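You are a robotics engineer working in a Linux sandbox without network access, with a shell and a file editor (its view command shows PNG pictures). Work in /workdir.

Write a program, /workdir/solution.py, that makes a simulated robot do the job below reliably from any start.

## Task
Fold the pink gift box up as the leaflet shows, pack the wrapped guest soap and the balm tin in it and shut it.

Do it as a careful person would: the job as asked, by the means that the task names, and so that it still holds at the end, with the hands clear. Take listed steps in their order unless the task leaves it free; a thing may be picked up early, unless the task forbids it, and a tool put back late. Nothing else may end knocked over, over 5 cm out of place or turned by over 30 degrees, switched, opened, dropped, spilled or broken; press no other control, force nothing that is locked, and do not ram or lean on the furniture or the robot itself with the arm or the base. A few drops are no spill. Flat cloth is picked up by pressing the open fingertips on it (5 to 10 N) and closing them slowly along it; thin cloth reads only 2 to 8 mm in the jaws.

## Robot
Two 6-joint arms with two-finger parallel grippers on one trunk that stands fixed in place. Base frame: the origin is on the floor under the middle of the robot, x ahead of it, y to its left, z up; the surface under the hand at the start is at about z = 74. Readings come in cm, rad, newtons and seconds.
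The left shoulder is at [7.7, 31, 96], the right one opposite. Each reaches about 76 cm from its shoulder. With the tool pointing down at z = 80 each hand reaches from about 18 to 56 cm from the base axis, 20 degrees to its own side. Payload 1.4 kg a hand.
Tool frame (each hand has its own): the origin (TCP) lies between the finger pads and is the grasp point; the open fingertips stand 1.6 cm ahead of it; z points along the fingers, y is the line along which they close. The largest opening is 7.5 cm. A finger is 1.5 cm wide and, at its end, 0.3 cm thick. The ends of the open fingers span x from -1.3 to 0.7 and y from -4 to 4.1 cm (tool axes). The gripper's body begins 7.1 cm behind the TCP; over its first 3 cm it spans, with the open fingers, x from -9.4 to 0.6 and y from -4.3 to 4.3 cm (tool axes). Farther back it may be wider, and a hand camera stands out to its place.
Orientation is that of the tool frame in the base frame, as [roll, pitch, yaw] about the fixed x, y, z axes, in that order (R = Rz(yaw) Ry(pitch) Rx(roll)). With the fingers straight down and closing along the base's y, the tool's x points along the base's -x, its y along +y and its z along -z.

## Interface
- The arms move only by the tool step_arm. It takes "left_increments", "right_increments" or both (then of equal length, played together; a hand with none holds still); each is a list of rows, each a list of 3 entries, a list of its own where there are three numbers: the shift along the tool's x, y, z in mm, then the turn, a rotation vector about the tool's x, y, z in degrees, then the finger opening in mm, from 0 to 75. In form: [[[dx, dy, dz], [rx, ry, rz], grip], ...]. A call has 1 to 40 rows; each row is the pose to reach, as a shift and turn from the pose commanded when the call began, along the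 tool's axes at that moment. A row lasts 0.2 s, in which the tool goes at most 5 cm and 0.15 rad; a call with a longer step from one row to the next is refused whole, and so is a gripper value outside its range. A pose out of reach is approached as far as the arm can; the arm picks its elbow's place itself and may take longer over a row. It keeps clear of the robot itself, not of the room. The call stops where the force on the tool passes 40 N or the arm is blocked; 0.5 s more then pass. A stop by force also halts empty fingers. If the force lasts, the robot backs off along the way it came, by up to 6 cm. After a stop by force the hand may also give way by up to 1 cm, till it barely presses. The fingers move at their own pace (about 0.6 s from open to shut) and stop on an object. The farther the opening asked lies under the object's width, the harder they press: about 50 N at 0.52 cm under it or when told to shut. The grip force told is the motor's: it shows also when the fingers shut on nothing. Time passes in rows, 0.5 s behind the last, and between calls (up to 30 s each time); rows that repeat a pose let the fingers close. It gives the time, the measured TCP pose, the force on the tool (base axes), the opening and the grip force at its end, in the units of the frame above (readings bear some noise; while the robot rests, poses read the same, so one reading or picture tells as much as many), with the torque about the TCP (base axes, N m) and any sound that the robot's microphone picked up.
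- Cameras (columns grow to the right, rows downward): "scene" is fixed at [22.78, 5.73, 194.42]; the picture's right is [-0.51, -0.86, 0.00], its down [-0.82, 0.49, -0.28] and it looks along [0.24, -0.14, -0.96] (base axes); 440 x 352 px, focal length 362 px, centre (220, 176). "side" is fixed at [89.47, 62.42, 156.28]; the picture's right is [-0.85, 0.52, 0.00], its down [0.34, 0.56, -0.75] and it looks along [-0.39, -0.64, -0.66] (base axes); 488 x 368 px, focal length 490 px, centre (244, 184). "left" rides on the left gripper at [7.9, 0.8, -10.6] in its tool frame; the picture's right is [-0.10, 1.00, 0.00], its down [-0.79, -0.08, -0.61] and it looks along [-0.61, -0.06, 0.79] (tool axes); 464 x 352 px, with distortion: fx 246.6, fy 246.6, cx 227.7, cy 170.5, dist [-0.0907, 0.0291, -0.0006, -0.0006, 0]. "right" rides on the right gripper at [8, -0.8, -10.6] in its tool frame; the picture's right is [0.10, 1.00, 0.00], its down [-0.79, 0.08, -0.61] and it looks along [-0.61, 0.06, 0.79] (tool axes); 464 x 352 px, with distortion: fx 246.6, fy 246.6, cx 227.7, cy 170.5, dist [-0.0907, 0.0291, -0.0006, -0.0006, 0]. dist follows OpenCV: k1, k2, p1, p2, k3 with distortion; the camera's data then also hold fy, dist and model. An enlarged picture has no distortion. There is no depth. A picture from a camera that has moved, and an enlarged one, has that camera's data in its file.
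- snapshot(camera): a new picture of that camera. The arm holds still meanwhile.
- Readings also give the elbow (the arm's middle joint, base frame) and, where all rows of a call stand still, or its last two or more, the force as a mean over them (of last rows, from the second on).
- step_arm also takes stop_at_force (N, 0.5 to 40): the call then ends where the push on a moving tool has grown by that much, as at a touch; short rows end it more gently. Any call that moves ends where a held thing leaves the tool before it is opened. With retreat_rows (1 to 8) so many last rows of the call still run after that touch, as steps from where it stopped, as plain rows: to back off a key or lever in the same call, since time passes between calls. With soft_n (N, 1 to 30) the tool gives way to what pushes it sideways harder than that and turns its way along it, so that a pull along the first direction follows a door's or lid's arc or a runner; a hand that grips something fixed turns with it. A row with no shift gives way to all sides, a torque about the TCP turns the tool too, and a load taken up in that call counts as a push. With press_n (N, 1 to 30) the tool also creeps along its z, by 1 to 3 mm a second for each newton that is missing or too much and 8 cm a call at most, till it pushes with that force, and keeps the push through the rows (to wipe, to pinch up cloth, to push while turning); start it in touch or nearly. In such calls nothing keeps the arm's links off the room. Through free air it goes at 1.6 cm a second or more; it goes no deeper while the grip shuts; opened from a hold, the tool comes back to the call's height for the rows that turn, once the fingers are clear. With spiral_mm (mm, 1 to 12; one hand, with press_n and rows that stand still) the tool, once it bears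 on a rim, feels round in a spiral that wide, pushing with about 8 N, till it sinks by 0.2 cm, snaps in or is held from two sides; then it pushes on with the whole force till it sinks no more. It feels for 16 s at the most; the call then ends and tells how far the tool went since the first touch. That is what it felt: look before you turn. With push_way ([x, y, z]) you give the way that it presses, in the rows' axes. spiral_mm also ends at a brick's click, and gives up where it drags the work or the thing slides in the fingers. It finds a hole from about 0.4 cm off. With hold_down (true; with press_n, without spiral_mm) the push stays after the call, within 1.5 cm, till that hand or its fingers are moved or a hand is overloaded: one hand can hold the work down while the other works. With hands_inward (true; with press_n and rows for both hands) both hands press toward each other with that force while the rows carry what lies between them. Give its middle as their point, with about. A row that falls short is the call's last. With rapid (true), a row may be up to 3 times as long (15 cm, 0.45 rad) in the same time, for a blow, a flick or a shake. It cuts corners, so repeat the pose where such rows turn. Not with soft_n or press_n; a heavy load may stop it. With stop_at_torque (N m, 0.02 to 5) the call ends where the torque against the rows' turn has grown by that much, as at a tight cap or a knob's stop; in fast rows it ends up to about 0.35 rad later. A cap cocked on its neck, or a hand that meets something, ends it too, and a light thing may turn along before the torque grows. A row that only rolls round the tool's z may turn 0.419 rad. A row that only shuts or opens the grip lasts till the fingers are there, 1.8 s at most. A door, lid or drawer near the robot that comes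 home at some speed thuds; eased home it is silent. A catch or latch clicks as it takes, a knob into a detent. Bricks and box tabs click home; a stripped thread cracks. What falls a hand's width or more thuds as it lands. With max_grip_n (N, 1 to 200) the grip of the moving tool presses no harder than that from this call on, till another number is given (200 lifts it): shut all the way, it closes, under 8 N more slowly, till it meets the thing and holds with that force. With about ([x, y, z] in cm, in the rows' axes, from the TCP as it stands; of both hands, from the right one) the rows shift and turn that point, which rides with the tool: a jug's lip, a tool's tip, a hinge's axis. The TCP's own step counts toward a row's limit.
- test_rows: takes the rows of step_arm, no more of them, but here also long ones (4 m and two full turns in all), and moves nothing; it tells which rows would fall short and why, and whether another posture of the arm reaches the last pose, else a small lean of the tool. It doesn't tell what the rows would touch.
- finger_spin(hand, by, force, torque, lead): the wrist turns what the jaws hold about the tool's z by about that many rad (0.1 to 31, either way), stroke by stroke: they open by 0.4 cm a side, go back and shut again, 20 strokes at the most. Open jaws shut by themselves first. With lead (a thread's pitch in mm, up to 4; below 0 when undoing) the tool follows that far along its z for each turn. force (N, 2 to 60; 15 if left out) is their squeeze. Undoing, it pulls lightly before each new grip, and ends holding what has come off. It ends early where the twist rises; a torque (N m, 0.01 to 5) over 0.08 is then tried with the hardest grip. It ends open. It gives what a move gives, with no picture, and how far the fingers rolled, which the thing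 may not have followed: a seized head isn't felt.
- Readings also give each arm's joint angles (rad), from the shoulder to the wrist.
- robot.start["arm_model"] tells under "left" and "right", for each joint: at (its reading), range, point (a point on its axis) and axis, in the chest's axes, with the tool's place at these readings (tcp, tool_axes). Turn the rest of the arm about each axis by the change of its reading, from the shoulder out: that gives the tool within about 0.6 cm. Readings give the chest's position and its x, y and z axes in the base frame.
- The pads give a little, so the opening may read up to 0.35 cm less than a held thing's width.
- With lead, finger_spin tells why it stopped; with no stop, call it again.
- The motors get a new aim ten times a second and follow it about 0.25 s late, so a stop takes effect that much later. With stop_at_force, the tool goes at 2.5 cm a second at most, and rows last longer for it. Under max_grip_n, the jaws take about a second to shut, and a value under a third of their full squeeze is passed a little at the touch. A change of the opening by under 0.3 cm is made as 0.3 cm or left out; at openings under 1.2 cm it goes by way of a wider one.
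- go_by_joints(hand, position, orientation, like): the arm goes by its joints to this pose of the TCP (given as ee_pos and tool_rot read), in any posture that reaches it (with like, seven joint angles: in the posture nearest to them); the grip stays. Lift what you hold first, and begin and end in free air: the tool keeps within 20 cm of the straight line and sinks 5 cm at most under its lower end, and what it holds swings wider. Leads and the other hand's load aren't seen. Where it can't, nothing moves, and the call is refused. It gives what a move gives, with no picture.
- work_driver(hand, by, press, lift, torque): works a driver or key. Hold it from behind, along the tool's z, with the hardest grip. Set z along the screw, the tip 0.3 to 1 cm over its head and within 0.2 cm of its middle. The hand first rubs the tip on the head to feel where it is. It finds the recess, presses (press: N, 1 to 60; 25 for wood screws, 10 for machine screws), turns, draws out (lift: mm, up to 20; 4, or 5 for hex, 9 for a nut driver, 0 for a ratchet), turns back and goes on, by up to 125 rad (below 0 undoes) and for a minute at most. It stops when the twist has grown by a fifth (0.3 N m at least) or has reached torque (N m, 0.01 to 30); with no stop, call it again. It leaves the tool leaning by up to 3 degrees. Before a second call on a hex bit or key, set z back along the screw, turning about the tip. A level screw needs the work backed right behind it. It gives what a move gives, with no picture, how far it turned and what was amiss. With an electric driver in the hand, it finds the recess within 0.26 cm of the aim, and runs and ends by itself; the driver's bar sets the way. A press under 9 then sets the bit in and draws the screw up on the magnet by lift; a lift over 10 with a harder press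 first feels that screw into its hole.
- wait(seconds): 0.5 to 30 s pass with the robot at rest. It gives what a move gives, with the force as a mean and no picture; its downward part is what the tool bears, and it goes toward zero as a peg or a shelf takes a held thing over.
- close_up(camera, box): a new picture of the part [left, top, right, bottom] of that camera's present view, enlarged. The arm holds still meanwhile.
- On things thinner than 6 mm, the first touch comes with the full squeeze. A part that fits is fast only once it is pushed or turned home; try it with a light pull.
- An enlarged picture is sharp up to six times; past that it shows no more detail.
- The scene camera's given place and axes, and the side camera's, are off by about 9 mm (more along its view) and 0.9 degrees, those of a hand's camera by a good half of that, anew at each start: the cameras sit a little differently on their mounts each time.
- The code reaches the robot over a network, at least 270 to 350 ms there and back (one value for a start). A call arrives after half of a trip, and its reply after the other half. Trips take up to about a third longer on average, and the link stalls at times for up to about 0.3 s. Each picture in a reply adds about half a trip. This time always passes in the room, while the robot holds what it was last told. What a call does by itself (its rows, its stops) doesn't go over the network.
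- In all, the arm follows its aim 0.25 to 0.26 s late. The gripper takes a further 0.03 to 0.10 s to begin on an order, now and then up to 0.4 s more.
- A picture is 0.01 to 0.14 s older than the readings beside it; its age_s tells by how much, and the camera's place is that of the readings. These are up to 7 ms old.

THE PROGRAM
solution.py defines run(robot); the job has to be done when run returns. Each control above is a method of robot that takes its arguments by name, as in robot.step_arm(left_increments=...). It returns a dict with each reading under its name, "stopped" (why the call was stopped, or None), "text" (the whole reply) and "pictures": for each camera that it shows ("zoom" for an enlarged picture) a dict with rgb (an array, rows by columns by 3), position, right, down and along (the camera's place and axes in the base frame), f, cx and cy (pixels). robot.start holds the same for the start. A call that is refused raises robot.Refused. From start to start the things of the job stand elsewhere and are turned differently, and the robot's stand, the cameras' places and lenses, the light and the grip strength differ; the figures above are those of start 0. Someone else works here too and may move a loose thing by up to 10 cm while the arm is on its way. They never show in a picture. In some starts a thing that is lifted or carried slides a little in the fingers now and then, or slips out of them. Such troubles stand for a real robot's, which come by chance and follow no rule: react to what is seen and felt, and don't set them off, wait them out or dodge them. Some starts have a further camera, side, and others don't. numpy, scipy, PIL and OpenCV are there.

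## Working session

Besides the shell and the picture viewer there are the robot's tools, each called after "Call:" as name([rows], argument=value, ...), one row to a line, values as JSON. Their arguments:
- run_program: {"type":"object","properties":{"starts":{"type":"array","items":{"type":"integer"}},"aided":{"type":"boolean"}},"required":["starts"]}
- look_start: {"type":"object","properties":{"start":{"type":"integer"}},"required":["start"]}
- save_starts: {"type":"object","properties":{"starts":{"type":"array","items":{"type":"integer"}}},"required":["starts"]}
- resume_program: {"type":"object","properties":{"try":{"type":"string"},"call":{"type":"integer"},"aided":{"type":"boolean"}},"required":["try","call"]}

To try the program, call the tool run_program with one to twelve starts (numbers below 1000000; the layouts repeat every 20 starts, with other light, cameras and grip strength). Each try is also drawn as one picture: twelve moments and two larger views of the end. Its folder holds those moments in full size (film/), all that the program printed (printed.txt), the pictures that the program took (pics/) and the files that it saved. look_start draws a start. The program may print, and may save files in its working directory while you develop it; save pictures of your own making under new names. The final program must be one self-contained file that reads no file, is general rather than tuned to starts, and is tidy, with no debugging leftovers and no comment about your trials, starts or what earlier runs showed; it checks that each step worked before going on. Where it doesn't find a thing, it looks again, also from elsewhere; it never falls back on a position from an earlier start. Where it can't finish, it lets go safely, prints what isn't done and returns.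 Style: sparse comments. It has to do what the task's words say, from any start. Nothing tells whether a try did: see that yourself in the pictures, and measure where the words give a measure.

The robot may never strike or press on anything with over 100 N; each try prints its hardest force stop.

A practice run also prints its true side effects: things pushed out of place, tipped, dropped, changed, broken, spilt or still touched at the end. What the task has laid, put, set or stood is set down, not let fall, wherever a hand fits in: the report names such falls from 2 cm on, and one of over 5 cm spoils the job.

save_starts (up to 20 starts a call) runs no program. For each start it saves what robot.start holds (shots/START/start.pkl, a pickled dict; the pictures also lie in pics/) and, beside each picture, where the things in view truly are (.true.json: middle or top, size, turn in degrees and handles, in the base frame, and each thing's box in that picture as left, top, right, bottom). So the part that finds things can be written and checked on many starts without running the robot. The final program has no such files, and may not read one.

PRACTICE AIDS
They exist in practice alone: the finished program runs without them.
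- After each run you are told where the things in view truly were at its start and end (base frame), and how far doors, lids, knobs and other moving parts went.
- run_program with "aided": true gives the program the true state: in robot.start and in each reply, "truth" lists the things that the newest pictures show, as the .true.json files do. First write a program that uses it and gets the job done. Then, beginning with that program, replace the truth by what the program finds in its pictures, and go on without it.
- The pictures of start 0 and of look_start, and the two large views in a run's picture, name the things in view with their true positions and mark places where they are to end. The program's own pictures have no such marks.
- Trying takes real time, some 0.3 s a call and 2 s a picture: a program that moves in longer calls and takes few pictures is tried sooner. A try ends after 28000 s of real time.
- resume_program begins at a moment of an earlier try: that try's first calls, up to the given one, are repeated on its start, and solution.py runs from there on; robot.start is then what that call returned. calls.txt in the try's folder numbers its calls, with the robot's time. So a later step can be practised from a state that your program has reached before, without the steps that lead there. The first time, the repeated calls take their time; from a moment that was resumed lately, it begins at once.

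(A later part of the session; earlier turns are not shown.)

```bash
cd /workdir && ./lg.py '088:*' 'wing' 330 full; ./lg.py '087:*' 'wing' 260 full | head -40
```

```text
== 088_start0
fold_wing wingL room [1.6 1.9 2 1.1] [2 2.3 1.8 1.2] 2 19 29 36 19 19 46 47 46 45 44 44 44 lag3.4  => back=91 lid=2 wL=23 x=34.1 y=-15.7 yaw=13.1 [n912]
fold_wing wingL room [2 1.6 2 1.4] [2 2.5 1.4 1.2] 23 51 70 100 119 138 154 167 140 120 106 91 lag0.9  => back=89 lid=-1 wL=87 [n939]
fold_wing wingR room [0.6 1.9 2 0.9] [1.7 1.4 1.3 0.6] 0 16 15 11 22 22 17 14 10 19 22 22 22 lag2.6  => back=91 lid=13 wR=10 x=32.2 yaw=-0.2 [n968]
fold_wing wingR room [1.1 1.3 1.2 1.3] [0.5 1.3 1.5 0.2] MOVED [-0.4 0 1] err [-0.2 0.1 0.9] 13 27 39 46 103 119 134 149 165 140 122 108 94 lag1.4  => lid=9 wR=86 [n999]
== 088_start1
fold_wing wingL room [1.1 3.5 2 0.6] [2.3 2.5 1 3.1] 3 11 9 7 9 39 40 39 35 39 41 40 38 lag1.5  => back=91 lid=-3 wL=20 x=34.8 y=-7.4 yaw=7.5 [n844]
fold_wing wingL room [1.5 1.7 1.8 1.5] [1.3 2.3 2 1.3] 21 41 55 30 40 45 46 47 43 42 38 33 lag2.1  => lid=4 wL=27 tL=92 iL=88 x=33.1 y=-7.9 yaw=17.9 [n874]
fold_wing wingL room [1.7 1.3 2 1.5] [1.7 2.2 2 1] 28 47 47 27 26 28 31 27 lag4.7 !! back off  => tuck=1 tL=94 iL=86 x=33.8 y=-8.4 yaw=16.0 [n901]
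fold_wing wingL room [1.2 1.3 2 1.2] [1.6 2.3 2 0.8] 27 50 71 103 119 135 152 160 142 120 107 92 lag0.8  => back=89 lid=-3 wL=85 [n929]
fold_wing wingR room [1.1 1.8 2 0.3] [1.9 1.1 1.4 0.7] 6 12 12 10 17 27 29 26 25 25 26 26 26 lag2.8  => back=91 lid=4 tuck=-1 wR=12 x=31.5 y=-8.9 yaw=-3.0 [n957]
fold_wing wingR room [1.2 1.5 2 0.9] [0.8 0.7 1.3 1.1] 12 25 44 47 28 27 32 34 30 29 28 26 24 lag2.4  => wR=22 x=29.3 y=-8.0 yaw=-14.7 [n984]
fold_wing wingR carry [40 -14 0]  => x=39.2 y=-14.0 yaw=0.0 [n1002]
room [1.3 2 1.4 1.1] [1.7 2.6 1.3 0.5] 25 53 76 99 117 131 143 152 143 125 112 94 lag0.8  => lid=-2 wR=81 [n1031]
== 088_start13
fold_wing wingL room [0.8 2.3 1.7 1.5] [2 0.5 1.9 2.1] 1 22 27 41 36 39 43 43 43 43 40 37 34 lag2.4  => lid=1 wL=22 x=28.9 y=-10.6 yaw=8.5 [n976]
fold_wing wingL carry [40 -14 0]  => x=39.6 y=-13.4 yaw=1.2 [n991]
room [1.8 4 1.3 1.2] [1.4 3.6 2 0.8] 22 58 77 101 118 138 156 172 144 123 110 95 lag1.2  => back=89 lid=-2 wL=91 [n1019]
fold_wing wingR room [1.2 2.5 2 0.3] [0.7 3 1.3 0.7] 6 23 42 62 95 116 134 150 170 150 126 111 94 lag0.7  => wR=89 [n1050]
== 088_start2
== 088_start3
fold_wing wingL room [1.7 1.7 2 1.1] [1.6 2 1.5 1.7] 2 20 35 59 104 121 141 158 172 150 127 114 98 lag0.7  => lid=-4 wL=90 [n751]
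fold_wing wingR room [1.3 1.6 2 0.9] [1 2.2 1.3 0.9] 7 26 43 62 98 121 133 154 172 149 126 112 96 lag1.0  => lid=-2 wR=90 [n779]
== 088_start9
== 087_start12
fold_wing wingL room [1.8 1.7 2 0.9] [1.6 2 1.4 0.7] 3 35 55 73 99 118 136 152 169 145 124 111 95 lag0.9  => lid=-10 wL=88 [n810]
fold_wing wingR room [1.3 1.6 2 0.8] [1 2.2 1.8 0.6] 5 33 55 77 97 121 136 157 172 148 126 113 96 lag0.9  => wR=90 [n838]
== 087_start13
fold_wing wingL room [1.2 1.3 2 1.2] [1.5 2.1 2 1.1] 2 37 53 73 96 115 133 151 168 144 122 109 93 lag1.3  => wL=87 [n1055]
fold_wing wingR room [1.5 1.5 2 0.7] [0.7 2.3 1.8 0.6] 4 28 49 72 96 120 136 158 172 150 128 114 96 lag0.7  => lid=-5 wR=91 [n1084]
== 087_start2
fold_wing wingL room [1.5 1.9 2 1.1] [1.6 3 1.9 1.1] 3 14 27 49 66 76 90 102 106 100 82 56 56 lag1.7  => lid=-20 wL=56 x=37.3 [n842]
fold_wing wingL room [2.3 3.3 2 1.5] [1.1 3.1 1.5 1.8] 56 76 98 114 132 150 166 145 124 110 94 lag0.8  => wL=86 [n869]
fold_wing wingR room [1.1 2.9 2 0.4] [1.7 2.2 1.6 0.6] 5 40 16 16 14 14 8 4 -4 1 5 5 5 lag1.2  => wR=5 [n896]
fold_wing wingR room [1.1 2.9 1.3 0.5] [1.6 2.2 1.3 1.9] 13 14 14 14 13 13 13 11 8 10 10 10 10 lag1.3  => wR=10 [n924]
fold_wing wingR room [1.1 3 1.3 0.8] [1.6 2.2 1.4 2] 18 37 15 15 14 14 14 11 8 11 11 11 11 lag1.5  => [n954]
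fold_wing wingR room [1.1 2.4 2 0.8] [1.7 2.3 1.7 0.7] 19 37 19 19 19 17 10 5 -4 1 6 6 6 lag1.6  => wR=6 [n983]
fold_wing wingR room [1.1 3.3 2 0.6] [1.7 2.4 1.7 0.7] 16 12 12 12 11 11 5 0 -6 0 4 4 4 lag1.5  => wR=4 x=38.7 [n1010]
fold_wing wingR => 
== 087_start6
fold_wing wingL room [1.1 2 2 1.1] [1.4 2.5 2 1.1] 2 33 51 75 100 119 137 157 172 150 127 112 97 lag1.2  => wL=90 [n719]
fold_wing wingR room [1.2 1.6 2 0.6] [0.8 2.7 2 0.6] 6 29 53 75 100 117 136 156 172 148 126 113 98 lag0.5  => wR=90 [n747]
== 087_start7
fold_wing wingL room [1.6 1.9 2 0.9] [1.3 2.4 2 1.1] 2 35 52 74 99 118 136 153 171 146 125 112 96 lag0.9  => wL=89 [n715]
fold_wing wingR room [1.4 2 2 0.7] [0.8 2.5 1.9 0.6] 5 28 53 76 98 121 138 157 172 152 130 115 97 lag0.6  => lid=-6 wR=92 [n744]
== 087_start9
fold_wing wingL room [1 2.3 2 0.8] [1.3 2.6 1.7 0.8] 2 12 12 12 12 12 10 5 0 6 8 8 8 lag2.0  => wL=8 [n782]
fold_wing wingL room [1.2 2.4 2 1.1] [1.5 2.6 2 1.1] 11 13 21 34 56 65 78 88 94 86 48 48 48 lag1.8  => lid=-25 wL=48 yaw=-5.4 [n811]
fold_wing wingL room [2.9 4.4 2 1.5] [2.4 2.8 1.9 2.9] 48 77 48 48 33 25 22 31 36 36 36 lag0.9  => wL=37 [n839]
fold_wing wingL room [1.8 4.6 2 1.5] [2.4 2.9 1.5 1.1] 37 54 48 47 43 35 21 19 24 35 35 35 lag1.2  => wL=35 [n866]
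fold_wing wingL room [1.8 4.6 2 1.5] [2.4 2.8 1.5 1] 35 56 46 45 41 35 23 19 24 34 34 34 lag1.2  => [n893]
fold_wing wingL => 
```

```bash
cd /workdir && cat t58.py && cat src/40_arm.py | sed -n 1,196p
```

```text
# t58.py RUN_start n_end name : pushes in the true panel frame
exec(open('t55.py').read().split("if __name__")[0])
cks=lambda r:[int(f[-8:-4]) for f in sorted(glob.glob(f'runs/{r}/ck_*.pkl'))]
def show2(r,n,name):
    a=max(c for c in cks(r) if c<n); job=resume(FakeRobot(S0),r+'/ck_%04d.pkl'%a); k=side_of(name); w=job.hand(k)
    task=Task(w,ear_ways(job.state,name),far_spots(k)) if 'ear' in name else wing(k)(job); steps=job.plan(task)[0]
    G=job.rig.robot.T['gauge']['T']; tr=trace(r); par=PANELS[name][0]
    calls=[l.split() for l in open(f'runs/{r}/calls.txt')]; ns=[m for m in range(a,n) if m in tr]
    # the follow calls: last run of consecutive step_arm calls that is long enough
    runs=[]
    for m in ns:
        if runs and runs[-1][-1]==m-1: runs[-1].append(m)
        else: runs.append([m])
    run=max(runs,key=len); run=run[-len(steps)-1:-1] if len(run)>len(steps) else run
    print(r,n,name,'believed',par,round(job.state[par]))
    for m,s in list(zip(run,steps))[1:-3]:
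        st,pos=tr[m]; tip=pos[w.name]+s.pose[:3,3]-(w.told(s.pose,0*UP,0*UP)@inv(TIP))[:3,3]
        F=inv(G@panel_frames(st)[NAMES.index(name)]); print('  %s%.0f %.0f yaw%.0f'%(par[0],st[par],st[name],st['yaw']),apply(F,tip).round(1),'z',(F[:3,:3]@s.pose[:3,2]).round(1),'x',(F[:3,:3]@s.pose[:3,0]).round(1),'lag',(inv(box_axes(job.state))[:3,:3]@(s.pose[:3,3]-tip)).round(1))
a=sys.argv[1:]
for i in range(0,len(a),3): show2(a[i],int(a[i+1]),a[i+2].replace('_',' '))
# ---------------------------------------------------------------- the arms
# A hand's pose is that of the tool's axes at the middle of the fingertips.

TIP = shift(z=1.6)
BEAM = cuboid((-6, 16), (-43, 43), (82, 89.3))
TRUNK = cuboid((-6, 16), (-43, 43), (70, 89.3))
SHOULDER = cuboid((0, 12), (25, 35), (89, 103))
MAST = cuboid((-6, 8), (-6, 6), (89, 170))
BALL = cuboid((-1, 0, 1), (-1, 0, 1), (-1, 0, 1))
BALL = BALL[BALL.any(1)] / norm(BALL[BALL.any(1)], axis=1)[:, None]

# Errors of an arm: joint zeros, sag under weight, base shift and tilt, camera shift and turn.
USUAL_ERROR = np.r_[np.zeros(6), 0.001, 0.001, 0.005, 0.011, np.zeros(11)]
ERROR_SPREAD = np.r_[[0.02] * 6, 0.003, 0.003, 0.01, 0.01, [0.4] * 3, [0.005] * 2, [0.8] * 3, [0.012] * 3]
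JOINT_STIFFNESS = np.array([80, 80, 80, 10, 10, 10.0])
MOST_GIVE = 0.29


class Step:
    """A hand's pose, its opening in cm (None: as before), and the force and torque (N cm) that it should exert."""

    def __init__(self, pose, grip=None, force=(0, 0, 0), torque=(0, 0, 0)):
        self.pose, self.grip, self.force, self.torque = pose, grip, np.array(force, float), np.array(torque, float)

    def toward(self, other, t):
        return Step(blend(self.pose, other.pose, t), self.grip + t * (other.grip - self.grip),
                    self.force + t * (other.force - self.force), self.torque + t * (other.torque - self.torque))

    def push(self, force, point):
        """The same step with a further force, exerted at that point."""
        return Step(self.pose, self.grip, self.force + force, self.torque + np.cross(point - self.pose[:3, 3], force))

    def placed(self, T):
        return Step(T @ self.pose, self.grip, T[:3, :3] @ self.force, T[:3, :3] @ self.torque)


def hand_hulls(width):
    """Convex parts of a hand in its own axes: fingers, body, motor, stalk and camera."""
    parts = []
    for k in (-1, 1):
        rings = [cuboid((x, 0.6), (k * width / 2, k * (width / 2 + thick)), (z,))
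                 for z, x, thick in ((0, -0.6, 0.3), (-5, -3.8, 1.6), (-8.7, -8.5, 2.2))]
        parts += [np.r_[rings[0], rings[1]], np.r_[rings[1], rings[2]]]
    return parts + [cuboid((-9.4, 0.6), (-4.3, 4.3), (-8.7, -12)), cuboid((-8, -0.8), (-3.6, 3.6), (-12, -19)),
                    cuboid((0, 8), (-1.3, 1.3), (-11.5, -14)), cuboid((6.5, 11), (-2.6, 2.6), (-11, -15.5))]


def hand_balls(width):
    """Balls that fill a hand, as rows of x, y, z and radius in its own axes."""
    balls = []
    for z in (-0.15, -0.9, -1.7, -2.7, -3.8, -5, -6.3, -7.6):
        r, x = (np.interp(-z, (0, 5, 8.7), values) for values in ((0.15, 0.8, 1.1), (-0.6, -3.8, -8.5)))
        balls += [(x, k * (width / 2 + r), z, r) for x in np.linspace(x + r, 0.6 - r, 2 + int(-z / 2.6)) for k in (-1, 1)]
    balls += [(*p, 1.8) for p in cuboid((-7.8, -4.4, -1), (-2.7, 0, 2.7), (-10.4,))]
    edges = cuboid((-8.9, -6.1, -2.7, 0.1), (-3.8, 3.8), (-9.2,)), cuboid((-8.9, 0.1), (-1.35, 1.35), (-9.2,))
    balls += [(*p, 0.65) for p in np.r_[edges + (cuboid((-8.9, 0.1), (-3.8, 3.8), (-11.5,)),)]]
    balls += [(x, 0, -12.6, 1.3) for x in (1.5, 3.5, 5.5)]
    return np.array(balls + [(8.7, 0, -13, 2.3), (-4.4, 0, -14, 3.8), (-4.4, 0, -18.2, 4)])


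class Arm:
    """An arm's kinematics, its errors, its readings and the pose it was last told."""

    def __init__(self, start, name):
        self.name, self.side = name, 1 if name == 'left' else -1
        model = start['arm_model'][name]
        chest = pose(np.array(start['chest axes']).T, start['chest position'])
        self.live = [i for i, axis in enumerate(model['axis']) if any(axis)]
        self.zero, self.range = np.array(model['at'])[self.live], np.array(model['range'])[self.live]
        self.points = apply(chest, np.array(model['point'])[self.live])
        axes = np.array(model['axis'])[self.live] @ chest[:3, :3].T
        self.axes = axes / norm(axes, axis=1)[:, None]
        self.skews = np.cross(np.eye(3), self.axes[:, None])
        self.home = chest @ pose(Rotation.from_matrix(np.array(model['tool_axes']).T).as_matrix(), model['tcp'])
        T, p, _ = self.chain(np.radians([0, 0, 90, 0, 90, 0]))
        self.shoulder, self.offset = np.r_[p[0, :2], p[1, 2]], p[1, 0] - p[0, 0]
        self.upper, self.fore, self.neck = norm(p[2] - p[1]), norm(p[3] - p[2]), p[4, 0] - p[3, 0]
        self.crook = np.arctan2(p[3, 2] - p[2, 2], p[3, 0] - p[2, 0])
        self.wrist = apply(inv(T @ TIP), p[3] + (self.neck, 0, 0))
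        self.error = USUAL_ERROR.copy()
        self.note(start)
        self.mount = inv(self.read) @ camera_pose(start['pictures'][name])
        self.aim, self.step = self.read, Step(self.now(), self.width)

    def note(self, reply):
        self.q = np.array(reply[self.name + '_joint angles'])[self.live]
        self.read = pose(Rotation.from_euler('xyz', reply[self.name + '_tool_rot']).as_matrix(),
                         reply[self.name + '_ee_pos'])
        self.width, self.force = reply[self.name + '_width'], np.array(reply[self.name + '_wrist_force'])

    def chain(self, q):
        """The tool's pose and each joint's point and axis, for one set of joint angles or many."""
        angles = (q - self.zero)[..., None, None]
        R = np.eye(3) + np.sin(angles) * self.skews + (1 - np.cos(angles)) * (self.skews @ self.skews)
        links = np.zeros(q.shape + (4, 4))
        links[..., :3, :3], links[..., 3, 3] = R, 1
        links[..., :3, 3] = self.points - (R @ self.points[..., None])[..., 0]
        for j in range(1, 6):
            links[..., j, :, :] = links[..., j - 1, :, :] @ links[..., j, :, :]
        points = (links[..., :3, :3] @ self.points[..., None])[..., 0] + links[..., :3, 3]
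        return links[..., 5, :, :] @ self.home, points, (links[..., :3, :3] @ self.axes[..., None])[..., 0]

    def balls(self, poses, width):
        """Centres and radii of balls that fill the hand, the forearm and, with the last four, the upper arm at these poses."""
        hand, q = hand_balls(width), self.joints(poses)[0]
        centres = spread(poses, hand[:, :3])
        swing, slope = -self.side * q[:, 0], np.cumsum(q[:, 1:4], 1)

        def toward(angle):
            return np.c_[np.sin(angle) * np.cos(swing), np.sin(angle) * np.sin(swing), np.cos(angle)]

        root = self.shoulder + self.offset * toward(0 * swing + np.pi / 2)
        upper = [root + t * self.upper * toward(slope[:, 0]) for t in (0.25, 0.5, 0.75, 1)]
        elbow = upper[-1] + 4 * toward(slope[:, 1] - np.pi / 2)
        wrist, motor = centres[:, -1] - self.neck * toward(slope[:, 2]), centres[:, -1] + 6.3 * toward(slope[:, 2] - np.pi / 2)
        links = [motor, (motor + wrist) / 2] + [wrist + t * (elbow - wrist) for t in np.linspace(0, 1, 7)]
        return np.concatenate([centres, np.stack(links + upper, 1)], 1), np.r_[hand[:, 3], 4.2, 3.5, [4.5] * 11]

    def joints(self, poses):
        """Joint angles for hand poses, and the room left to the limits in rad (below 0: out of reach)."""
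        R = poses[..., :3, :3]
        w = poses[..., :3, 3] + R @ self.wrist - self.shoulder
        swing = np.arctan2(w[..., 1], w[..., 0])
        c, s = np.cos(swing)[..., None], np.sin(swing)[..., None]
        ahead, aside = c * R[..., 0, :] + s * R[..., 1, :], c * R[..., 1, :] - s * R[..., 0, :]
        pitch = np.arctan2(-R[..., 2, 2], ahead[..., 2])
        pitch = np.where(pitch < -np.pi / 2, pitch + 2 * np.pi, pitch)
        r = np.hypot(w[..., 0], w[..., 1]) - self.offset - self.neck * np.cos(pitch)
        z = w[..., 2] + self.neck * np.sin(pitch)
        span = np.hypot(r, z)
        bend = np.arccos(np.clip((span ** 2 - self.upper ** 2 - self.fore ** 2) / (2 * self.upper * self.fore), -1, 1))
        lean = np.arctan2(r, z) - np.arctan2(self.fore * np.sin(bend), self.upper + self.fore * np.cos(bend))
        q = np.stack([-self.side * swing, lean, bend + self.crook, pitch - lean - bend - self.crook + np.pi / 2,
                      np.pi / 2 + self.side * np.arcsin(np.clip(aside[..., 2], -1, 1)),
                      self.side * np.arctan2(-aside[..., 0], aside[..., 1])], -1)
        room = np.minimum(q - self.range[:, 0], self.range[:, 1] - q).min(-1)
        return q, np.minimum(room, (self.upper + self.fore - 0.5 - span) / 10)

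    def loads(self, q):
        """Rough torques of the arm's own weight on its joints, but for the first and the last."""
        T, p, axes = self.chain(q)
        hand = spread(T, np.array([[-4.35, 0, -9]]))
        centres = np.concatenate([(p[..., 1:3, :] + p[..., 2:4, :]) / 2, p[..., 4:, :], hand], -2)
        borne = np.triu(np.ones((4, 5))) * (1.3, 1.0, 0.45, 0.4, 0.7)
        levers = borne @ centres - borne.sum(1)[:, None] * p[..., 1:5, :]
        return np.sum(np.cross(levers, (0, 0, -0.0981)) * axes[..., 1:5, :], -1)

    def sag(self, q, error, loads=None):
        """How far the joints truly are from their readings."""
        loads = self.loads(q) if loads is None else loads
        return error[:6] + (error[6:10] * loads) @ np.eye(6)[1:5]

    def base(self, error):
        return shift(*error[10:13]) @ about(self.shoulder, rmat([*error[13:15], 0]))

    def true_tool(self, q, error, loads=None):
        return self.base(error) @ self.chain(q + self.sag(q, error, loads))[0]

    def now(self):
        """Where the hand truly is."""
        return self.true_tool(self.q, self.error) @ inv(self.chain(self.q)[0]) @ self.read @ TIP

    def camera(self):
        return self.now() @ inv(TIP) @ self.mount @ nudge(self.error[15:])

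    def give(self, q, force, torque):
        """How far the joints yield under a load at the fingertips, and how far that turns the hand."""
        T, points, axes = self.chain(q)
        give = (np.cross(axes, (T @ TIP)[..., None, :3, 3] - points) @ force + axes @ torque) / 100 / JOINT_STIFFNESS
        return give, norm((give[..., None] * axes).sum(-2), axis=-1)

    def told(self, poses, force, torque):
        """The hand poses to command so that the hand truly comes to these, exerting that force and torque."""
        q = self.joints(inv(self.base(self.error)) @ poses)[0]
        q = q - self.sag(q, self.error)
        give, turn = self.give(q, force, torque)
        give /= np.maximum(1, turn / MOST_GIVE)[..., None]
        return self.chain(q + give)[0] @ inv(self.true_tool(q, self.error)) @ poses

    def order(self, step):
        return self.told(step.pose, step.force, step.torque) @ inv(TIP)

    def forget_aim(self):
        self.aim, self.step = self.read, Step(self.now(), self.step.grip)

    def hulls(self, own_view=False):
        T = self.now()
        parts = [apply(T, part) for part in hand_hulls(self.width)]
        if own_view:
            return parts[:5]
        _, p, axes = self.chain(self.q)
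        crook = p[2] - 4 * np.cross(axes[2], p[3] - p[2]) / self.fore
        p = [p[1], p[2], crook, p[3], apply(T, self.wrist), p[4] + (p[4] - apply(T, self.wrist)) / 4]
        return parts + [np.r_[a + 5.5 * BALL, b + 5.5 * BALL] for a, b in zip(p, p[1:])]
```

```bash
cd /workdir && sed -n 1,125p src/50_rig.py; sed -n 1,30p t55.py
```

```text
def hand_points(width):
    parts = hand_hulls(width)
    return np.concatenate([np.unique((p[:, None] + p[None]).reshape(-1, 3) / 2, axis=0) for p in parts])


HAND = hand_points(7.5)


def beam_gap(poses):
    """The room between hands at these poses and the beam or what stands on it."""
    points = np.einsum('...ij,nj->...ni', poses[..., :3, :3], HAND) + poses[..., None, :3, 3]
    points[..., 1] = abs(points[..., 1])
    return np.min([norm(np.maximum(0, np.maximum(block.min(0) - points, points - block.max(0))), axis=-1).min(-1)
                   for block in (BEAM, SHOULDER, MAST)], 0)


def row_count(A, B, pace, turn):
    way = twist(inv(A) @ B)
    return max(norm(way[:3]) / pace, np.degrees(norm(way[3:])) / turn)


def lowest(T):
    return apply(T, HAND)[:, 2].min() - TABLE


class Rig:
    """Moves the arms and takes pictures, allowing for the errors of arms and cameras."""

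    def __init__(self, robot):
        self.robot = robot
        self.left, self.right = self.arms = Arm(robot.start, 'left'), Arm(robot.start, 'right')
        scene = robot.start['pictures']['scene']
        self.scene_picture, self.scene_pose = scene, camera_pose(scene)
        self.heard = self.stopped = ''

    def other(self, arm):
        return self.right if arm is self.left else self.left

    def play(self, rows, free=False, **options):
        """Runs a row of steps with each arm; False if the motion was cut short."""
        orders = {arm: [(arm.aim, arm.step.grip)] for arm in rows}
        for i in range(max(len(steps) for steps in rows.values())):
            steps = {arm: r[min(i, len(r) - 1)] for arm, r in rows.items()}
            ends = {arm: (orders[arm][-1][0], arm.order(step)) for arm, step in steps.items()}
            count = int(max(row_count(*e, 4.7, 8.2) for e in ends.values())) + 1
            for arm, step in steps.items():
                orders[arm] += [(blend(*ends[arm], (n + 1) / count), step.grip) for n in range(count)]
                arm.step = step
        for first in range(1, len(orders[arm]), 40):
            arguments = dict(options)
            for arm, all_rows in orders.items():
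                part = all_rows[first:first + 40]
                ways = [(twist(inv(arm.aim) @ T), grip) for T, grip in part]
                arguments[arm.name + '_increments'] = [
                    [(10 * w[:3]).tolist(), np.degrees(w[3:]).tolist(), float(np.clip(10 * grip, 0, 75))]
                    for w, grip in ways]
                arm.aim = part[-1][0]
            reply = self.robot.step_arm(**arguments)
            self.heard, self.stopped = self.heard + reply['text'], reply['stopped'] or ''
            for arm in self.arms:
                arm.note(reply)
            if reply['stopped'] or 'out of reach' in reply['text']:
                for arm in orders:
                    arm.forget_aim()
                return False
        for arm in orders if free else ():
            arm.aim = blend(arm.aim, arm.read, 0.6)
        return True

    def move(self, paths, pace=2.0, turn=6.0, hold=1, **options):
        """Takes each hand through its steps on straight lines, in time with the other hand."""
        rows = {arm: [arm.step] for arm in paths}
        for i in range(max(len(path) for path in paths.values())):
            legs = {}
            for arm, path in paths.items():
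                a, b = rows[arm][-1], path[min(i, len(path) - 1)]
                legs[arm] = a, Step(b.pose, a.grip if b.grip is None else b.grip, b.force, b.torque)
            count = int(max(max(row_count(a.pose, b.pose, pace, turn), norm(a.force - b.force) / 2.5)
                            for a, b in legs.values())) + 1
            for arm, (a, b) in legs.items():
                rows[arm] += [a.toward(b, (n + 1) / count) for n in range(count)]
        return self.play({arm: r[1:] + r[-1:] * hold for arm, r in rows.items()}, **options)

    def route(self, arm, goal, clear):
        """Poses that lead through the air to the goal, with the hand that high over the table on the way."""
        def raised(T, height):
            best = T
            for rise in np.arange(1, height - lowest(T) + 1):
                for back in range(12):
                    inward = (arm.shoulder - T[:3, 3]) * (1, 1, 0)
                    higher = shift(*(inward / norm(inward) * back + (0, 0, rise))) @ T
                    if arm.joints(higher)[1] > 0.02:
                        best = higher
                        break
            return best

        start = arm.step.pose
        for height in np.arange(clear, 36, 3):
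            a, b = raised(start, height), raised(goal, height)
            qa, qb = arm.joints(a)[0], arm.joints(b)[0]
            across = [arm.chain(qa + t * (qb - qa))[0] @ TIP for t in np.linspace(0, 1, 9)[1:-1]]
            ends = min(beam_gap(start), beam_gap(goal), 2.5)
            if beam_gap(np.array(across)).min() >= ends and min(map(lowest, across)) > clear - 2:
                break
        return [a, *across, b, goal]

    def travel(self, goals, clear=10.0):
        """Brings each hand to its step by way of the given height."""
        for _ in range(2):
            rows = {}
            for arm, goal in goals.items():
                poses = [arm.step.pose, *self.route(arm, goal.pose, clear)]
                time = np.cumsum([0] + [row_count(A, B, 3.8, 7) + 1e-6 for A, B in zip(poses, poses[1:])])
                marks = np.interp(np.linspace(0, time[-1], int(time[-1]) + 2)[1:-1], time, np.arange(len(time)))
                rows[arm] = [Step(blend(poses[int(m)], poses[int(m) + 1], m % 1), goal.grip if m > 1 else arm.step.grip)
                             for m in marks] + [goal] * 3
            if self.play(rows, free=True):
                return
        raise Trouble('an arm could not get where it was sent')

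    def look(self, arm):
        view = View(self.robot.snapshot(camera=arm.name)['pictures'][arm.name], arm.camera())
        view.hide(arm.hulls(own_view=True) + self.other(arm).hulls() + [BEAM])
        return view

# t55.py RUN/ck first last panel : tip in the true panel frame, from trace (orientation from plan)
from env import *
def trace(run):
    out={}
    for l in open(f'/workdir/runs/{run}/trace.txt'):
        if 'step_arm' not in l: continue
        p=l.split('|'); st={**dict.fromkeys(NAMES[1:],0.),'yaw':0.}
        for k,v in re.findall(r'([a-z]+(?: ear)?[LR]?)=(-?[\d.]+)',p[0]): st[k]=float(v)
        out[int(l.split()[0])]=st,{q.split()[0]:np.array(re.search(r'\[(.*)\]',q).group(1).split(),float) for q in p[-2:]}
    return out
def show(ck,task_of,name,a,b,keys):
    job=resume(FakeRobot(S0),ck); task=task_of(job); steps=job.plan(task)[0] if not isinstance(task,tuple) else task[1]; w=task.worker if not isinstance(task,tuple) else task[0]
    G=job.rig.robot.T['gauge']['T']; tr=trace(ck.split('/')[0]); last=None
    for n in range(a,b+1):
        if n not in tr: continue
        st,pos=tr[n]; p=pos[w.name]
        s=min(steps,key=lambda s:norm((w.told(s.pose,0*UP,0*UP)@inv(TIP))[:3,3]-p)); tip=p+s.pose[:3,3]-(w.told(s.pose,0*UP,0*UP)@inv(TIP))[:3,3]
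        F=inv(G@panel_frames(st)[NAMES.index(name)]); loc=apply(F,tip)
        if abs(loc[2])<(9 if name=='floor' else 3): print(n,' '.join('%s%.0f'%(short(k)[:2],st[k]) for k in keys),'tip',loc.round(1),'z',(F[:3,:3]@s.pose[:3,2]).round(1),'x',(F[:3,:3]@s.pose[:3,0]).round(1))
def wing(k): return lambda j: Task(j.hand(k), wing_ways(j.state,k), k*np.array([-5,-2.5,0]))
def lock(k): return lambda j: (j.hand(k), choose(j.hand(k),[strip_way(j.state,k)],j.in_the_way(j.hand(k)))[0])
if __name__=='__main__':
    cks=lambda r:[int(f[-8:-4]) for f in sorted(glob.glob(f'runs/{r}/ck_*.pkl'))]
    def before(r,n): return r+'/ck_%04d.pkl'%max(c for c in cks(r) if c<n), max(c for c in cks(r) if c<n)
    for r,n,k in (('087_start2',842,1),('087_start9',782,1),('087_start9',811,1),('087_start2',896,-1)):
        ck,a=before(r,n); print(r,n); show(ck,wing(k),'wing'+SIDES[k],a+5,n-6,['lid','wing'+SIDES[k],'back'])
    for r,n,k in (('087_start2',640,1),('087_start9',574,1),('087_start7',514,1),('087_start6',522,1),('087_start9',673,-1)):
        ck,a=before(r,n); print(r,n); show(ck,lock(k),'floor',n-11,n-9,['outer'+SIDES[k],'top'+SIDES[k]])
```

```bash
cd /workdir && ./lg.py '08[678]:*' 'fold_ear' 250 full | cut -c1-260
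```

```text
== 086_start12
== 086_start17
fold_ear front earL carry [38 -21 0] err313 front-8  => back=75 x=37.8 y=-20.7 yaw=-0.6 [n313]
room [1 0.8 1.4 0.7] [2 2.6 1.7 1.3] 0 32 53 73 107 122 142 168 147 124 108 88 lag0.9  => front=70 feL=87 [n343]
fold_ear back earL room [1 2.5 0.9 0.1] [1.9 3.1 1.6 1.3] -5 24 44 58 76 95 115 132 160 172 149 122 108 91 lag1.4  => back=67 beL=91 beR=-13 [n373]
fold_ear front earR room [2 0.9 2 0.6] [0.9 2.2 1.4 1.1] -6 1 20 34 66 106 127 150 172 145 121 106 90 lag0.8  => front=68 feR=90 [n403]
fold_ear back earR carry [40 -15 -12]  => front=86 back=70 x=40.3 y=-15.5 yaw=-12.2 [n419]
room [0.9 2.5 1.2 0.1] [1.2 2.6 1.8 0.9] -2 18 39 54 75 94 116 135 160 172 150 126 112 93 lag0.9  => back=63 beR=91 [n449]
== 086_start4
fold_ear front earL carry [38 -21 0]  => x=38.4 y=-20.8 yaw=-0.7 [n287]
room [2.8 1 2 1.1] [2.4 1.5 2 1.4] -5 28 58 80 104 125 139 161 143 121 104 85 lag0.9  => front=74 feL=84 [n316]
fold_ear back earL carry [36 -21 0]  => front=85 x=37.1 y=-21.1 [n334]
room [0.5 2.2 1.9 0.4] [2 3 2 0.9] -17 20 35 52 76 95 115 137 161 172 148 121 109 91 lag1.1  => back=78 beL=91 [n365]
fold_ear front earR room [2.1 1 2 0.9] [0.9 1.8 2 1.3] 1 27 48 81 107 127 148 170 144 122 108 88 lag0.7  => front=72 feR=88 [n394]
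fold_ear back earR carry [36 -21 0]  => front=85 x=36.6 [n410]
room [0.5 2.4 2 0.2] [0.7 2.7 1.4 1] -16 22 37 62 82 104 123 142 158 172 148 132 118 101 lag0.9  => back=66 beR=90 [n441]
== 086_start5
fold_ear front earL carry [38 -21 0]  => x=38.6 y=-20.6 yaw=-1.0 [n273]
room [2.8 1.1 1.8 0.8] [2.4 1.6 1.5 1.7] -6 27 50 85 111 128 141 164 145 124 107 86 lag1.0  => front=75 feL=86 [n301]
fold_ear back earL carry [36 -21 0]  => front=86 x=37.0 y=-21.0 [n319]
room [0.8 2 1.5 0.5] [2 3 1.4 0.8] -16 17 36 53 76 100 119 140 163 172 153 125 110 95 lag0.9  => front=84 back=76 beL=92 [n349]
fold_ear front earR room [2.2 0.9 2 0.8] [0.9 1.6 2 1.1] -2 26 46 77 107 131 151 172 146 123 107 90 lag0.5  => front=72 feR=90 [n375]
fold_ear back earR carry [34 -24 0]  => front=86 x=34.6 y=-23.7 [n391]
room [0.8 1.3 1.8 0.1] [0.8 2.2 1.5 1] -13 20 38 62 81 103 122 138 158 172 149 129 116 100 lag0.6  => back=66 beR=90 [n421]
== 087_start12
fold_ear front earL carry [38 -21 0]  => back=80 x=38.4 y=-20.8 yaw=-0.5 [n263]
room [2.8 1.3 2 1.2] [2.5 1.4 1.7 1.6] -3 27 52 84 107 129 142 165 147 123 106 86 lag0.9  => front=74 feL=86 [n290]
fold_ear back earL carry [36 -21 0]  => front=86 x=37.0 [n308]
room [0.8 2.1 1.6 0.4] [2 2.7 1.6 0.8] -15 24 37 54 70 89 102 96 83 74 68 52 52 52 lag1.7  => front=73 back=69 feL=67 beL=52 beR=-14 x=37.8 y=-22.9 yaw=-8.5 [n339]
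fold_ear front earL room [2.9 1.8 2 1.5] [3.4 2.6 1.6 1.6] 68 77 106 132 149 169 154 128 110 92 lag0.9  => back=71 feL=92 beL=51 [n364]
fold_ear back earL room [1.8 3.5 2 0.9] [2.6 4.1 1.4 1.7] 56 81 100 120 146 167 172 158 134 117 96 lag0.7  => back=72 beL=93 beR=-18 [n391]
fold_ear front earR room [2.7 1.2 1.3 0.4] [0.6 2.9 1.3 0.7] -4 16 37 73 111 133 154 172 147 125 109 90 lag0.7  => front=70 feR=90 [n418]
fold_ear back earR room [0.6 2.1 2 0.1] [0.6 2 1.2 1] -4 28 39 61 79 104 119 134 152 172 147 126 113 97 lag0.6  => back=66 beR=90 [n448]
== 087_start13
fold_ear front earL carry [38 -27 0] err341 front-8  => x=38.6 y=-26.8 yaw=-0.7 [n341]
room [2.8 1.1 1.2 0.9] [2.4 3.2 1.5 1.4] -1 16 28 28 26 13 13 12 12 12 12 16 lag2.5  => feL=12 x=40.2 y=-28.2 yaw=-13.4 [n367]
fold_ear front earL room [1.6 2.6 1.3 0.7] [2.6 3.5 1.9 1.6] 14 32 53 76 98 120 142 172 145 122 104 90 lag1.0  => front=73 feL=90 [n396]
fold_ear back earL carry [38 -27 0]  => front=85 x=39.0 y=-27.1 yaw=-0.1 [n414]
room [1.5 2.9 0.7 0.3] [1.9 3.3 1.9 1] -7 24 35 54 77 98 111 131 156 172 147 119 107 90 lag1.5  => back=73 beL=90 [n444]
fold_ear front earR carry [34 -24 12]  => x=35.0 y=-24.3 yaw=12.8 [n460]
room [1.8 1.9 1.5 1] [0.8 2.4 1.9 1.1] -1 24 50 78 105 127 146 168 141 119 102 88 lag0.7  => front=72 feR=88 [n488]
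fold_ear back earR carry [32 -24 0]  => front=85 x=33.0 y=-23.9 yaw=-0.4 [n505]
room [0.7 2.4 2 0.3] [0.7 2 1.1 0.9] -7 19 30 57 77 99 120 137 152 172 146 127 113 94 lag0.7  => back=64 beR=90 [n537]
== 087_start2
fold_ear front earL carry [38 -21 0]  => x=38.2 y=-20.7 yaw=0.3 [n400]
room [2.8 1.2 2 1.1] [2.4 1.7 1.4 1.7] -1 26 52 82 107 125 139 161 140 120 104 85 lag0.9  => front=73 feL=84 [n427]
fold_ear back earL room [0.5 2.4 1.3 0.3] [1.9 3.2 1.7 1.2] -20 22 36 52 72 95 115 138 163 172 150 122 109 92 lag1.0  => back=76 beL=92 [n456]
fold_ear front earR room [2.1 1.1 2 0.9] [0.9 1.9 1.4 1.2] -1 20 42 78 111 133 154 172 149 126 110 90 lag0.6  => front=70 feR=90 [n485]
fold_ear back earR carry [36 -15 0]  => front=85 x=36.4 y=-15.8 [n502]
room [0.4 2 1.2 0.2] [1.5 2.6 2 1.5] -10 28 38 59 78 98 117 135 158 172 150 125 112 95 lag1.2  => back=70 beR=90 [n533]
== 087_start6
fold_ear front earL carry [38 -21 0]  => back=76 x=38.5 y=-20.6 yaw=-0.4 [n264]
room [2.8 1.2 2 1.2] [2.2 1.9 1.9 1.3] -6 23 60 88 108 126 139 162 142 120 104 85 lag1.2  => front=75 feL=85 [n292]
fold_ear back earL room [1.6 2.9 1.1 0.3] [1.4 4.9 2 1.4] -4 24 44 58 79 100 118 139 160 172 150 124 112 94 lag1.5  => back=72 beL=91 [n322]
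fold_ear front earR room [2 1.1 2 0.9] [0.9 2.2 1.3 1.2] -7 0 20 39 75 110 133 155 172 149 126 109 90 lag0.6  => front=69 feR=90 [n352]
fold_ear back earR carry [36 -21 0]  => front=86 x=37.3 [n370]
room [0.7 2.5 2 0.3] [1 2.4 1.5 0.8] -8 19 37 63 81 99 119 138 152 170 148 129 117 99 lag0.7  => back=64 beR=89 [n401]
== 087_start7
fold_ear front earL carry [38 -21 0]  => back=78 x=38.5 y=-20.5 yaw=-0.6 [n264]
room [2.8 1.2 2 0.9] [2.5 1.5 1.7 2] -3 28 53 85 107 126 139 164 141 122 106 87 lag1.1  => front=73 feL=86 [n290]
fold_ear back earL carry [36 -21 0]  => front=85 x=37.3 y=-20.9 [n308]
room [0.7 2.1 0.9 0.5] [2 2.8 2 0.9] -14 20 36 53 76 95 116 138 161 172 150 122 109 92 lag1.0  => back=76 beL=91 [n337]
fold_ear front earR room [2.3 1.3 2 0.9] [0.9 1.5 2 1.2] 0 27 46 77 106 128 151 172 147 123 107 90 lag0.6  => front=72 feR=90 [n364]
fold_ear back earR room [0.6 2.4 2 0.1] [1 2.1 1.3 1.3] -14 21 34 60 78 99 120 138 151 170 147 128 116 99 lag0.7  => back=66 beR=89 [n395]
== 087_start9
fold_ear front earL carry [38 -21 0]  => x=38.6 y=-20.9 yaw=-1.0 [n281]
room [2.8 1.2 2 0.9] [2.5 1.6 1.4 2.1] -4 24 49 83 107 127 140 166 144 122 106 87 lag0.9  => front=74 feL=86 [n311]
fold_ear back earL carry [36 -24 0]  => front=85 x=36.7 y=-23.7 [n328]
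room [0.9 1.7 1.3 0.4] [1.9 2.8 1.9 1] -17 22 37 52 72 94 114 137 160 172 150 121 108 92 lag1.1  => back=76 beL=91 [n359]
fold_ear front earR room [1.6 1.2 1.4 1.2] [0.7 2.8 1.4 1] -4 20 51 83 108 128 147 166 141 121 106 88 lag0.7  => front=71 feR=86 [n388]
fold_ear back earR carry [40 -18 -12]  => front=85 x=40.3 y=-18.2 yaw=-12.8 [n403]
room [0.9 1.9 0.9 0.2] [0.9 2.1 2 0.9] -8 26 35 57 78 98 115 133 153 171 148 123 111 95 lag1.2  => back=68 beR=89 [n433]
== 088_start0
fold_ear front earL carry [38 -21 0]  => y=-21.0 yaw=-1.0 [n310]
room [1.9 1.4 1.5 1.2] [2.5 1.5 1.4 1.6] -6 16 28 28 13 13 12 13 13 14 13 12 lag3.0  => feL=12 x=40.7 y=-22.0 yaw=-18.5 [n337]
fold_ear front earL room [1.5 2.7 1.2 1] [2.8 5 1 1.5] 12 33 49 77 96 118 143 172 146 121 103 90 lag1.2  => front=75 feL=90 [n363]
fold_ear back earL carry [38 -21 0]  => front=85 x=38.9 y=-21.0 yaw=0.2 [n380]
room [0.9 3 1.3 0.2] [1.3 5.6 2 1] -9 17 39 56 74 97 116 137 155 171 147 125 112 96 lag1.1  => back=74 beL=96 [n410]
fold_ear front earR room [1.9 1.3 1.6 1.2] [0.7 3.2 1.6 1] -4 25 51 80 108 126 146 172 144 122 106 89 lag0.9  => front=72 beL=89 feR=89 [n437]
fold_ear back earR carry [34 -18 0]  => front=86 x=34.4 y=-18.3 [n455]
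room [1 1.4 0.6 0.4] [1.4 2.3 1 1] -7 20 32 59 78 99 120 139 154 172 150 130 118 100 lag0.6  => back=65 beR=90 [n487]
== 088_start1
fold_ear front earL carry [38 -21 0]  => back=77 x=38.4 y=-20.6 yaw=-0.5 [n289]
room [1.4 1.1 2 0.9] [3.4 2.8 1.1 1.2] -3 28 53 83 107 125 140 167 144 121 104 87 lag1.0  => front=73 feL=86 [n317]
fold_ear back earL carry [36 -21 0]  => front=85 x=37.0 [n335]
room [0.9 2.3 1.8 0.4] [2.5 1 1.5 1.4] -14 24 37 56 76 98 118 142 163 172 152 126 113 96 lag1.1  => beL=96 [n365]
fold_ear front earR room [1.9 1.2 1.2 1] [1.1 3 1 1] -1 28 59 83 109 128 147 166 142 122 107 88 lag0.7  => front=73 beL=92 feR=86 [n393]
fold_ear back earR carry [38 -21 -24]  => front=85 x=38.2 yaw=-23.2 [n407]
room [0.9 1.4 1.7 0.4] [0.7 3.2 1.7 1] -9 20 43 59 80 102 121 138 157 172 150 128 116 97 lag0.9  => back=63 beR=90 [n439]
== 088_start13
fold_ear front earL carry [38 -27 0]  => back=78 x=38.9 y=-27.0 yaw=-2.5 [n337]
room [2.7 1.2 1 1.1] [2 4.8 1.6 1.4] -1 22 25 25 26 25 25 8 8 7 7 7 lag2.9  => back=80 feL=12 x=41.1 y=-27.5 yaw=-16.1 [n366]
fold_ear front earL carry [38 -27 0]  => oL=0 x=39.1 yaw=0.3 [n382]
room [2.9 1.2 1.9 0.6] [2.5 4.8 1.2 1.5] 20 38 61 78 100 120 141 165 143 121 103 86 lag1.0  => front=71 feL=86 [n411]
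fold_ear back earL room [0.9 3 0.8 0.2] [1.8 5.1 1.6 1.3] -7 22 36 56 78 102 116 135 154 172 148 122 110 92 lag1.4  => back=72 beL=92 [n441]
fold_ear front earR carry [36 -24 12]  => front=84 x=37.0 y=-24.5 yaw=11.7 [n457]
room [1.7 3.1 2 1.1] [0.6 2 1.7 0.9] -1 25 52 78 106 128 147 168 143 122 106 89 lag0.7  => front=73 feR=87 [n485]
fold_ear back earR carry [32 -24 0]  => front=85 x=33.3 yaw=-1.2 [n500]
room [0.6 1.3 2 0.3] [0.7 2 1.7 0.8] -6 22 32 57 75 94 115 132 147 172 142 123 108 93 lag0.9  => back=64 beR=90 [n531]
== 088_start2
fold_ear front earL carry [38 -21 0]  => x=38.4 y=-20.8 yaw=-0.0 [n318]
room [2.8 1.1 2 0.9] [2.4 1.7 1.2 1.3] -7 26 49 81 105 125 138 163 141 119 104 85 lag0.8  => front=75 feL=85 [n345]
fold_ear back earL room [0.6 2.7 1.3 0.4] [1.4 3.4 2 1.2] -12 20 38 52 65 79 94 107 119 103 80 72 65 61 lag1.7  => back=61 beL=61 beR=-10 x=38.8 yaw=-2.1 [n376]
fold_ear back earL room [1.3 2.5 2 0.6] [2.6 2.3 1.3 1.9] 63 77 101 118 137 161 172 150 127 113 95 lag0.8  => back=58 beL=91 [n403]
fold_ear front earR room [2 1 2 0.8] [0.9 2.1 1.5 1.3] -4 2 23 41 78 110 130 151 172 149 126 109 90 lag0.7  => feR=90 [n433]
fold_ear back earR room [0.6 3.1 1.8 -0.1] [1 1.6 1.2 1] -1 24 48 54 62 76 86 82 78 62 44 44 44 44 lag1.4  => back=37 beR=44 x=39.5 y=-20.3 yaw=3.2 [n466]
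fold_ear back earR carry [36 -21 0]  => front=86 back=40 x=37.2 y=-21.0 yaw=1.4 [n481]
carry [36 -21 0]  => tuck=0 [n499]
room [1.5 1.6 1 -0.2] [1 2.7 1.4 1.3] 45 68 83 93 76 48 34 34 38 38 38 lag1.1 err526 front+12 back-14 feR-90  => front=84 back=32 feL=80 beR=38 [n526]
fold_ear front earR room [1.3 1.7 2 1.4] [0.9 2.2 1.1 0.9] MOVED [-0.4 0.1 -3] err [-0.6 -0.1 -1.9] 90 90 90 90 109 133 148 172 145 124 108 94 lag0.8  => front=74 back=35 feR=94 [n555]
fold_ear back earR carry [36 -27 0]  => front=86 x=36.5 y=-26.9 [n572]
room [1.2 1.1 0.7 -0.1] [0.3 2.8 0.9 0.7] 46 63 49 49 49 40 19 37 37 37 37 37 lag1.3  => front=80 feL=78 yaw=3.8 [n601]
fold_ear back earR room [1.1 1.3 0.7 -0.3] [0.5 2.3 0.8 0.5] 54 71 48 48 48 43 40 36 33 37 37 37 lag1.5  => back=32 feL=72 [n632]
fold_ear back earR room [0.5 2.8 0.6 -0.4] [0.4 2.9 0.5 0.6] 41 65 48 48 48 48 31 37 37 37 37 37 lag1.5 err661 front+15 back-11 feL-69 feR-93  => feL=66 [n661]
fold_ear front earL room [1.6 1.1 2 1] [3.4 2.6 1.4 1.8] MOVED [-0.3 -0.3 -1.1] err [-0.4 -0.2 -1.6] 66 66 71 93 115 132 142 164 143 124 106 89 lag1.9  => front=78 feL=89 [n690]
fold_ear back earR => 
== 088_start3
fold_ear front earL carry [38 -21 0]  => x=38.1 y=-20.5 yaw=-0.3 [n292]
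room [2.8 1.2 2 1] [2.4 1.4 1.8 1.3] -3 28 53 82 104 126 139 161 142 122 105 85 lag0.9  => front=74 feL=84 [n319]
fold_ear back earL carry [36 -21 0]  => front=85 x=36.9 y=-21.0 [n337]
room [0.9 2.4 1.5 0.5] [1.3 4.9 2 1.1] -12 18 37 60 79 101 118 140 160 172 148 124 113 96 lag1.0  => back=76 beL=96 [n368]
fold_ear front earR room [1.9 1 1.8 0.9] [1 2.3 1.1 1.3] -5 20 52 80 109 129 149 172 147 123 108 90 lag0.5  => front=71 beL=92 feR=90 [n397]
fold_ear back earR room [0.7 2.2 2 0.2] [1 2.8 1.3 0.6] -7 23 39 64 82 99 119 137 151 170 146 129 117 101 lag0.7  => back=66 feL=80 beR=89 [n428]
== 088_start9
fold_ear front earL carry [38 -21 0]  => x=38.5 y=-20.8 yaw=-1.0 [n297]
room [2.8 1 2 1.2] [2.5 1.6 1.4 1.5] -6 17 30 30 13 13 13 14 15 17 13 16 lag3.4  => feL=13 x=40.5 y=-21.8 yaw=-17.5 [n324]
fold_ear front earL room [1.8 2.2 2 0.9] [2.6 3.4 1.5 1.4] 13 33 50 77 96 118 146 172 148 122 102 91 lag1.0  => front=74 feL=91 [n351]
fold_ear back earL carry [36 -24 0]  => front=85 x=36.9 y=-23.9 yaw=0.5 [n368]
room [0.8 2.1 1.3 0.4] [1.4 5.2 2 1] -16 22 38 53 74 95 114 138 157 172 147 122 110 93 lag1.1  => back=76 beL=93 [n398]
fold_ear front earR room [1.5 1.3 1.6 1.3] [0.6 2.6 1.6 0.8] -6 24 51 80 107 127 146 169 143 119 105 89 lag0.6  => front=72 beL=90 feR=88 [n426]
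fold_ear back earR carry [36 -21 0]  => front=86 x=36.4 y=-21.5 yaw=-1.0 [n441]
room [0.8 2.4 1.2 -0.1] [1 2.6 1 1] -8 22 33 57 76 96 117 135 148 165 142 125 113 96 lag0.7  => back=65 beR=87 [n472]
```

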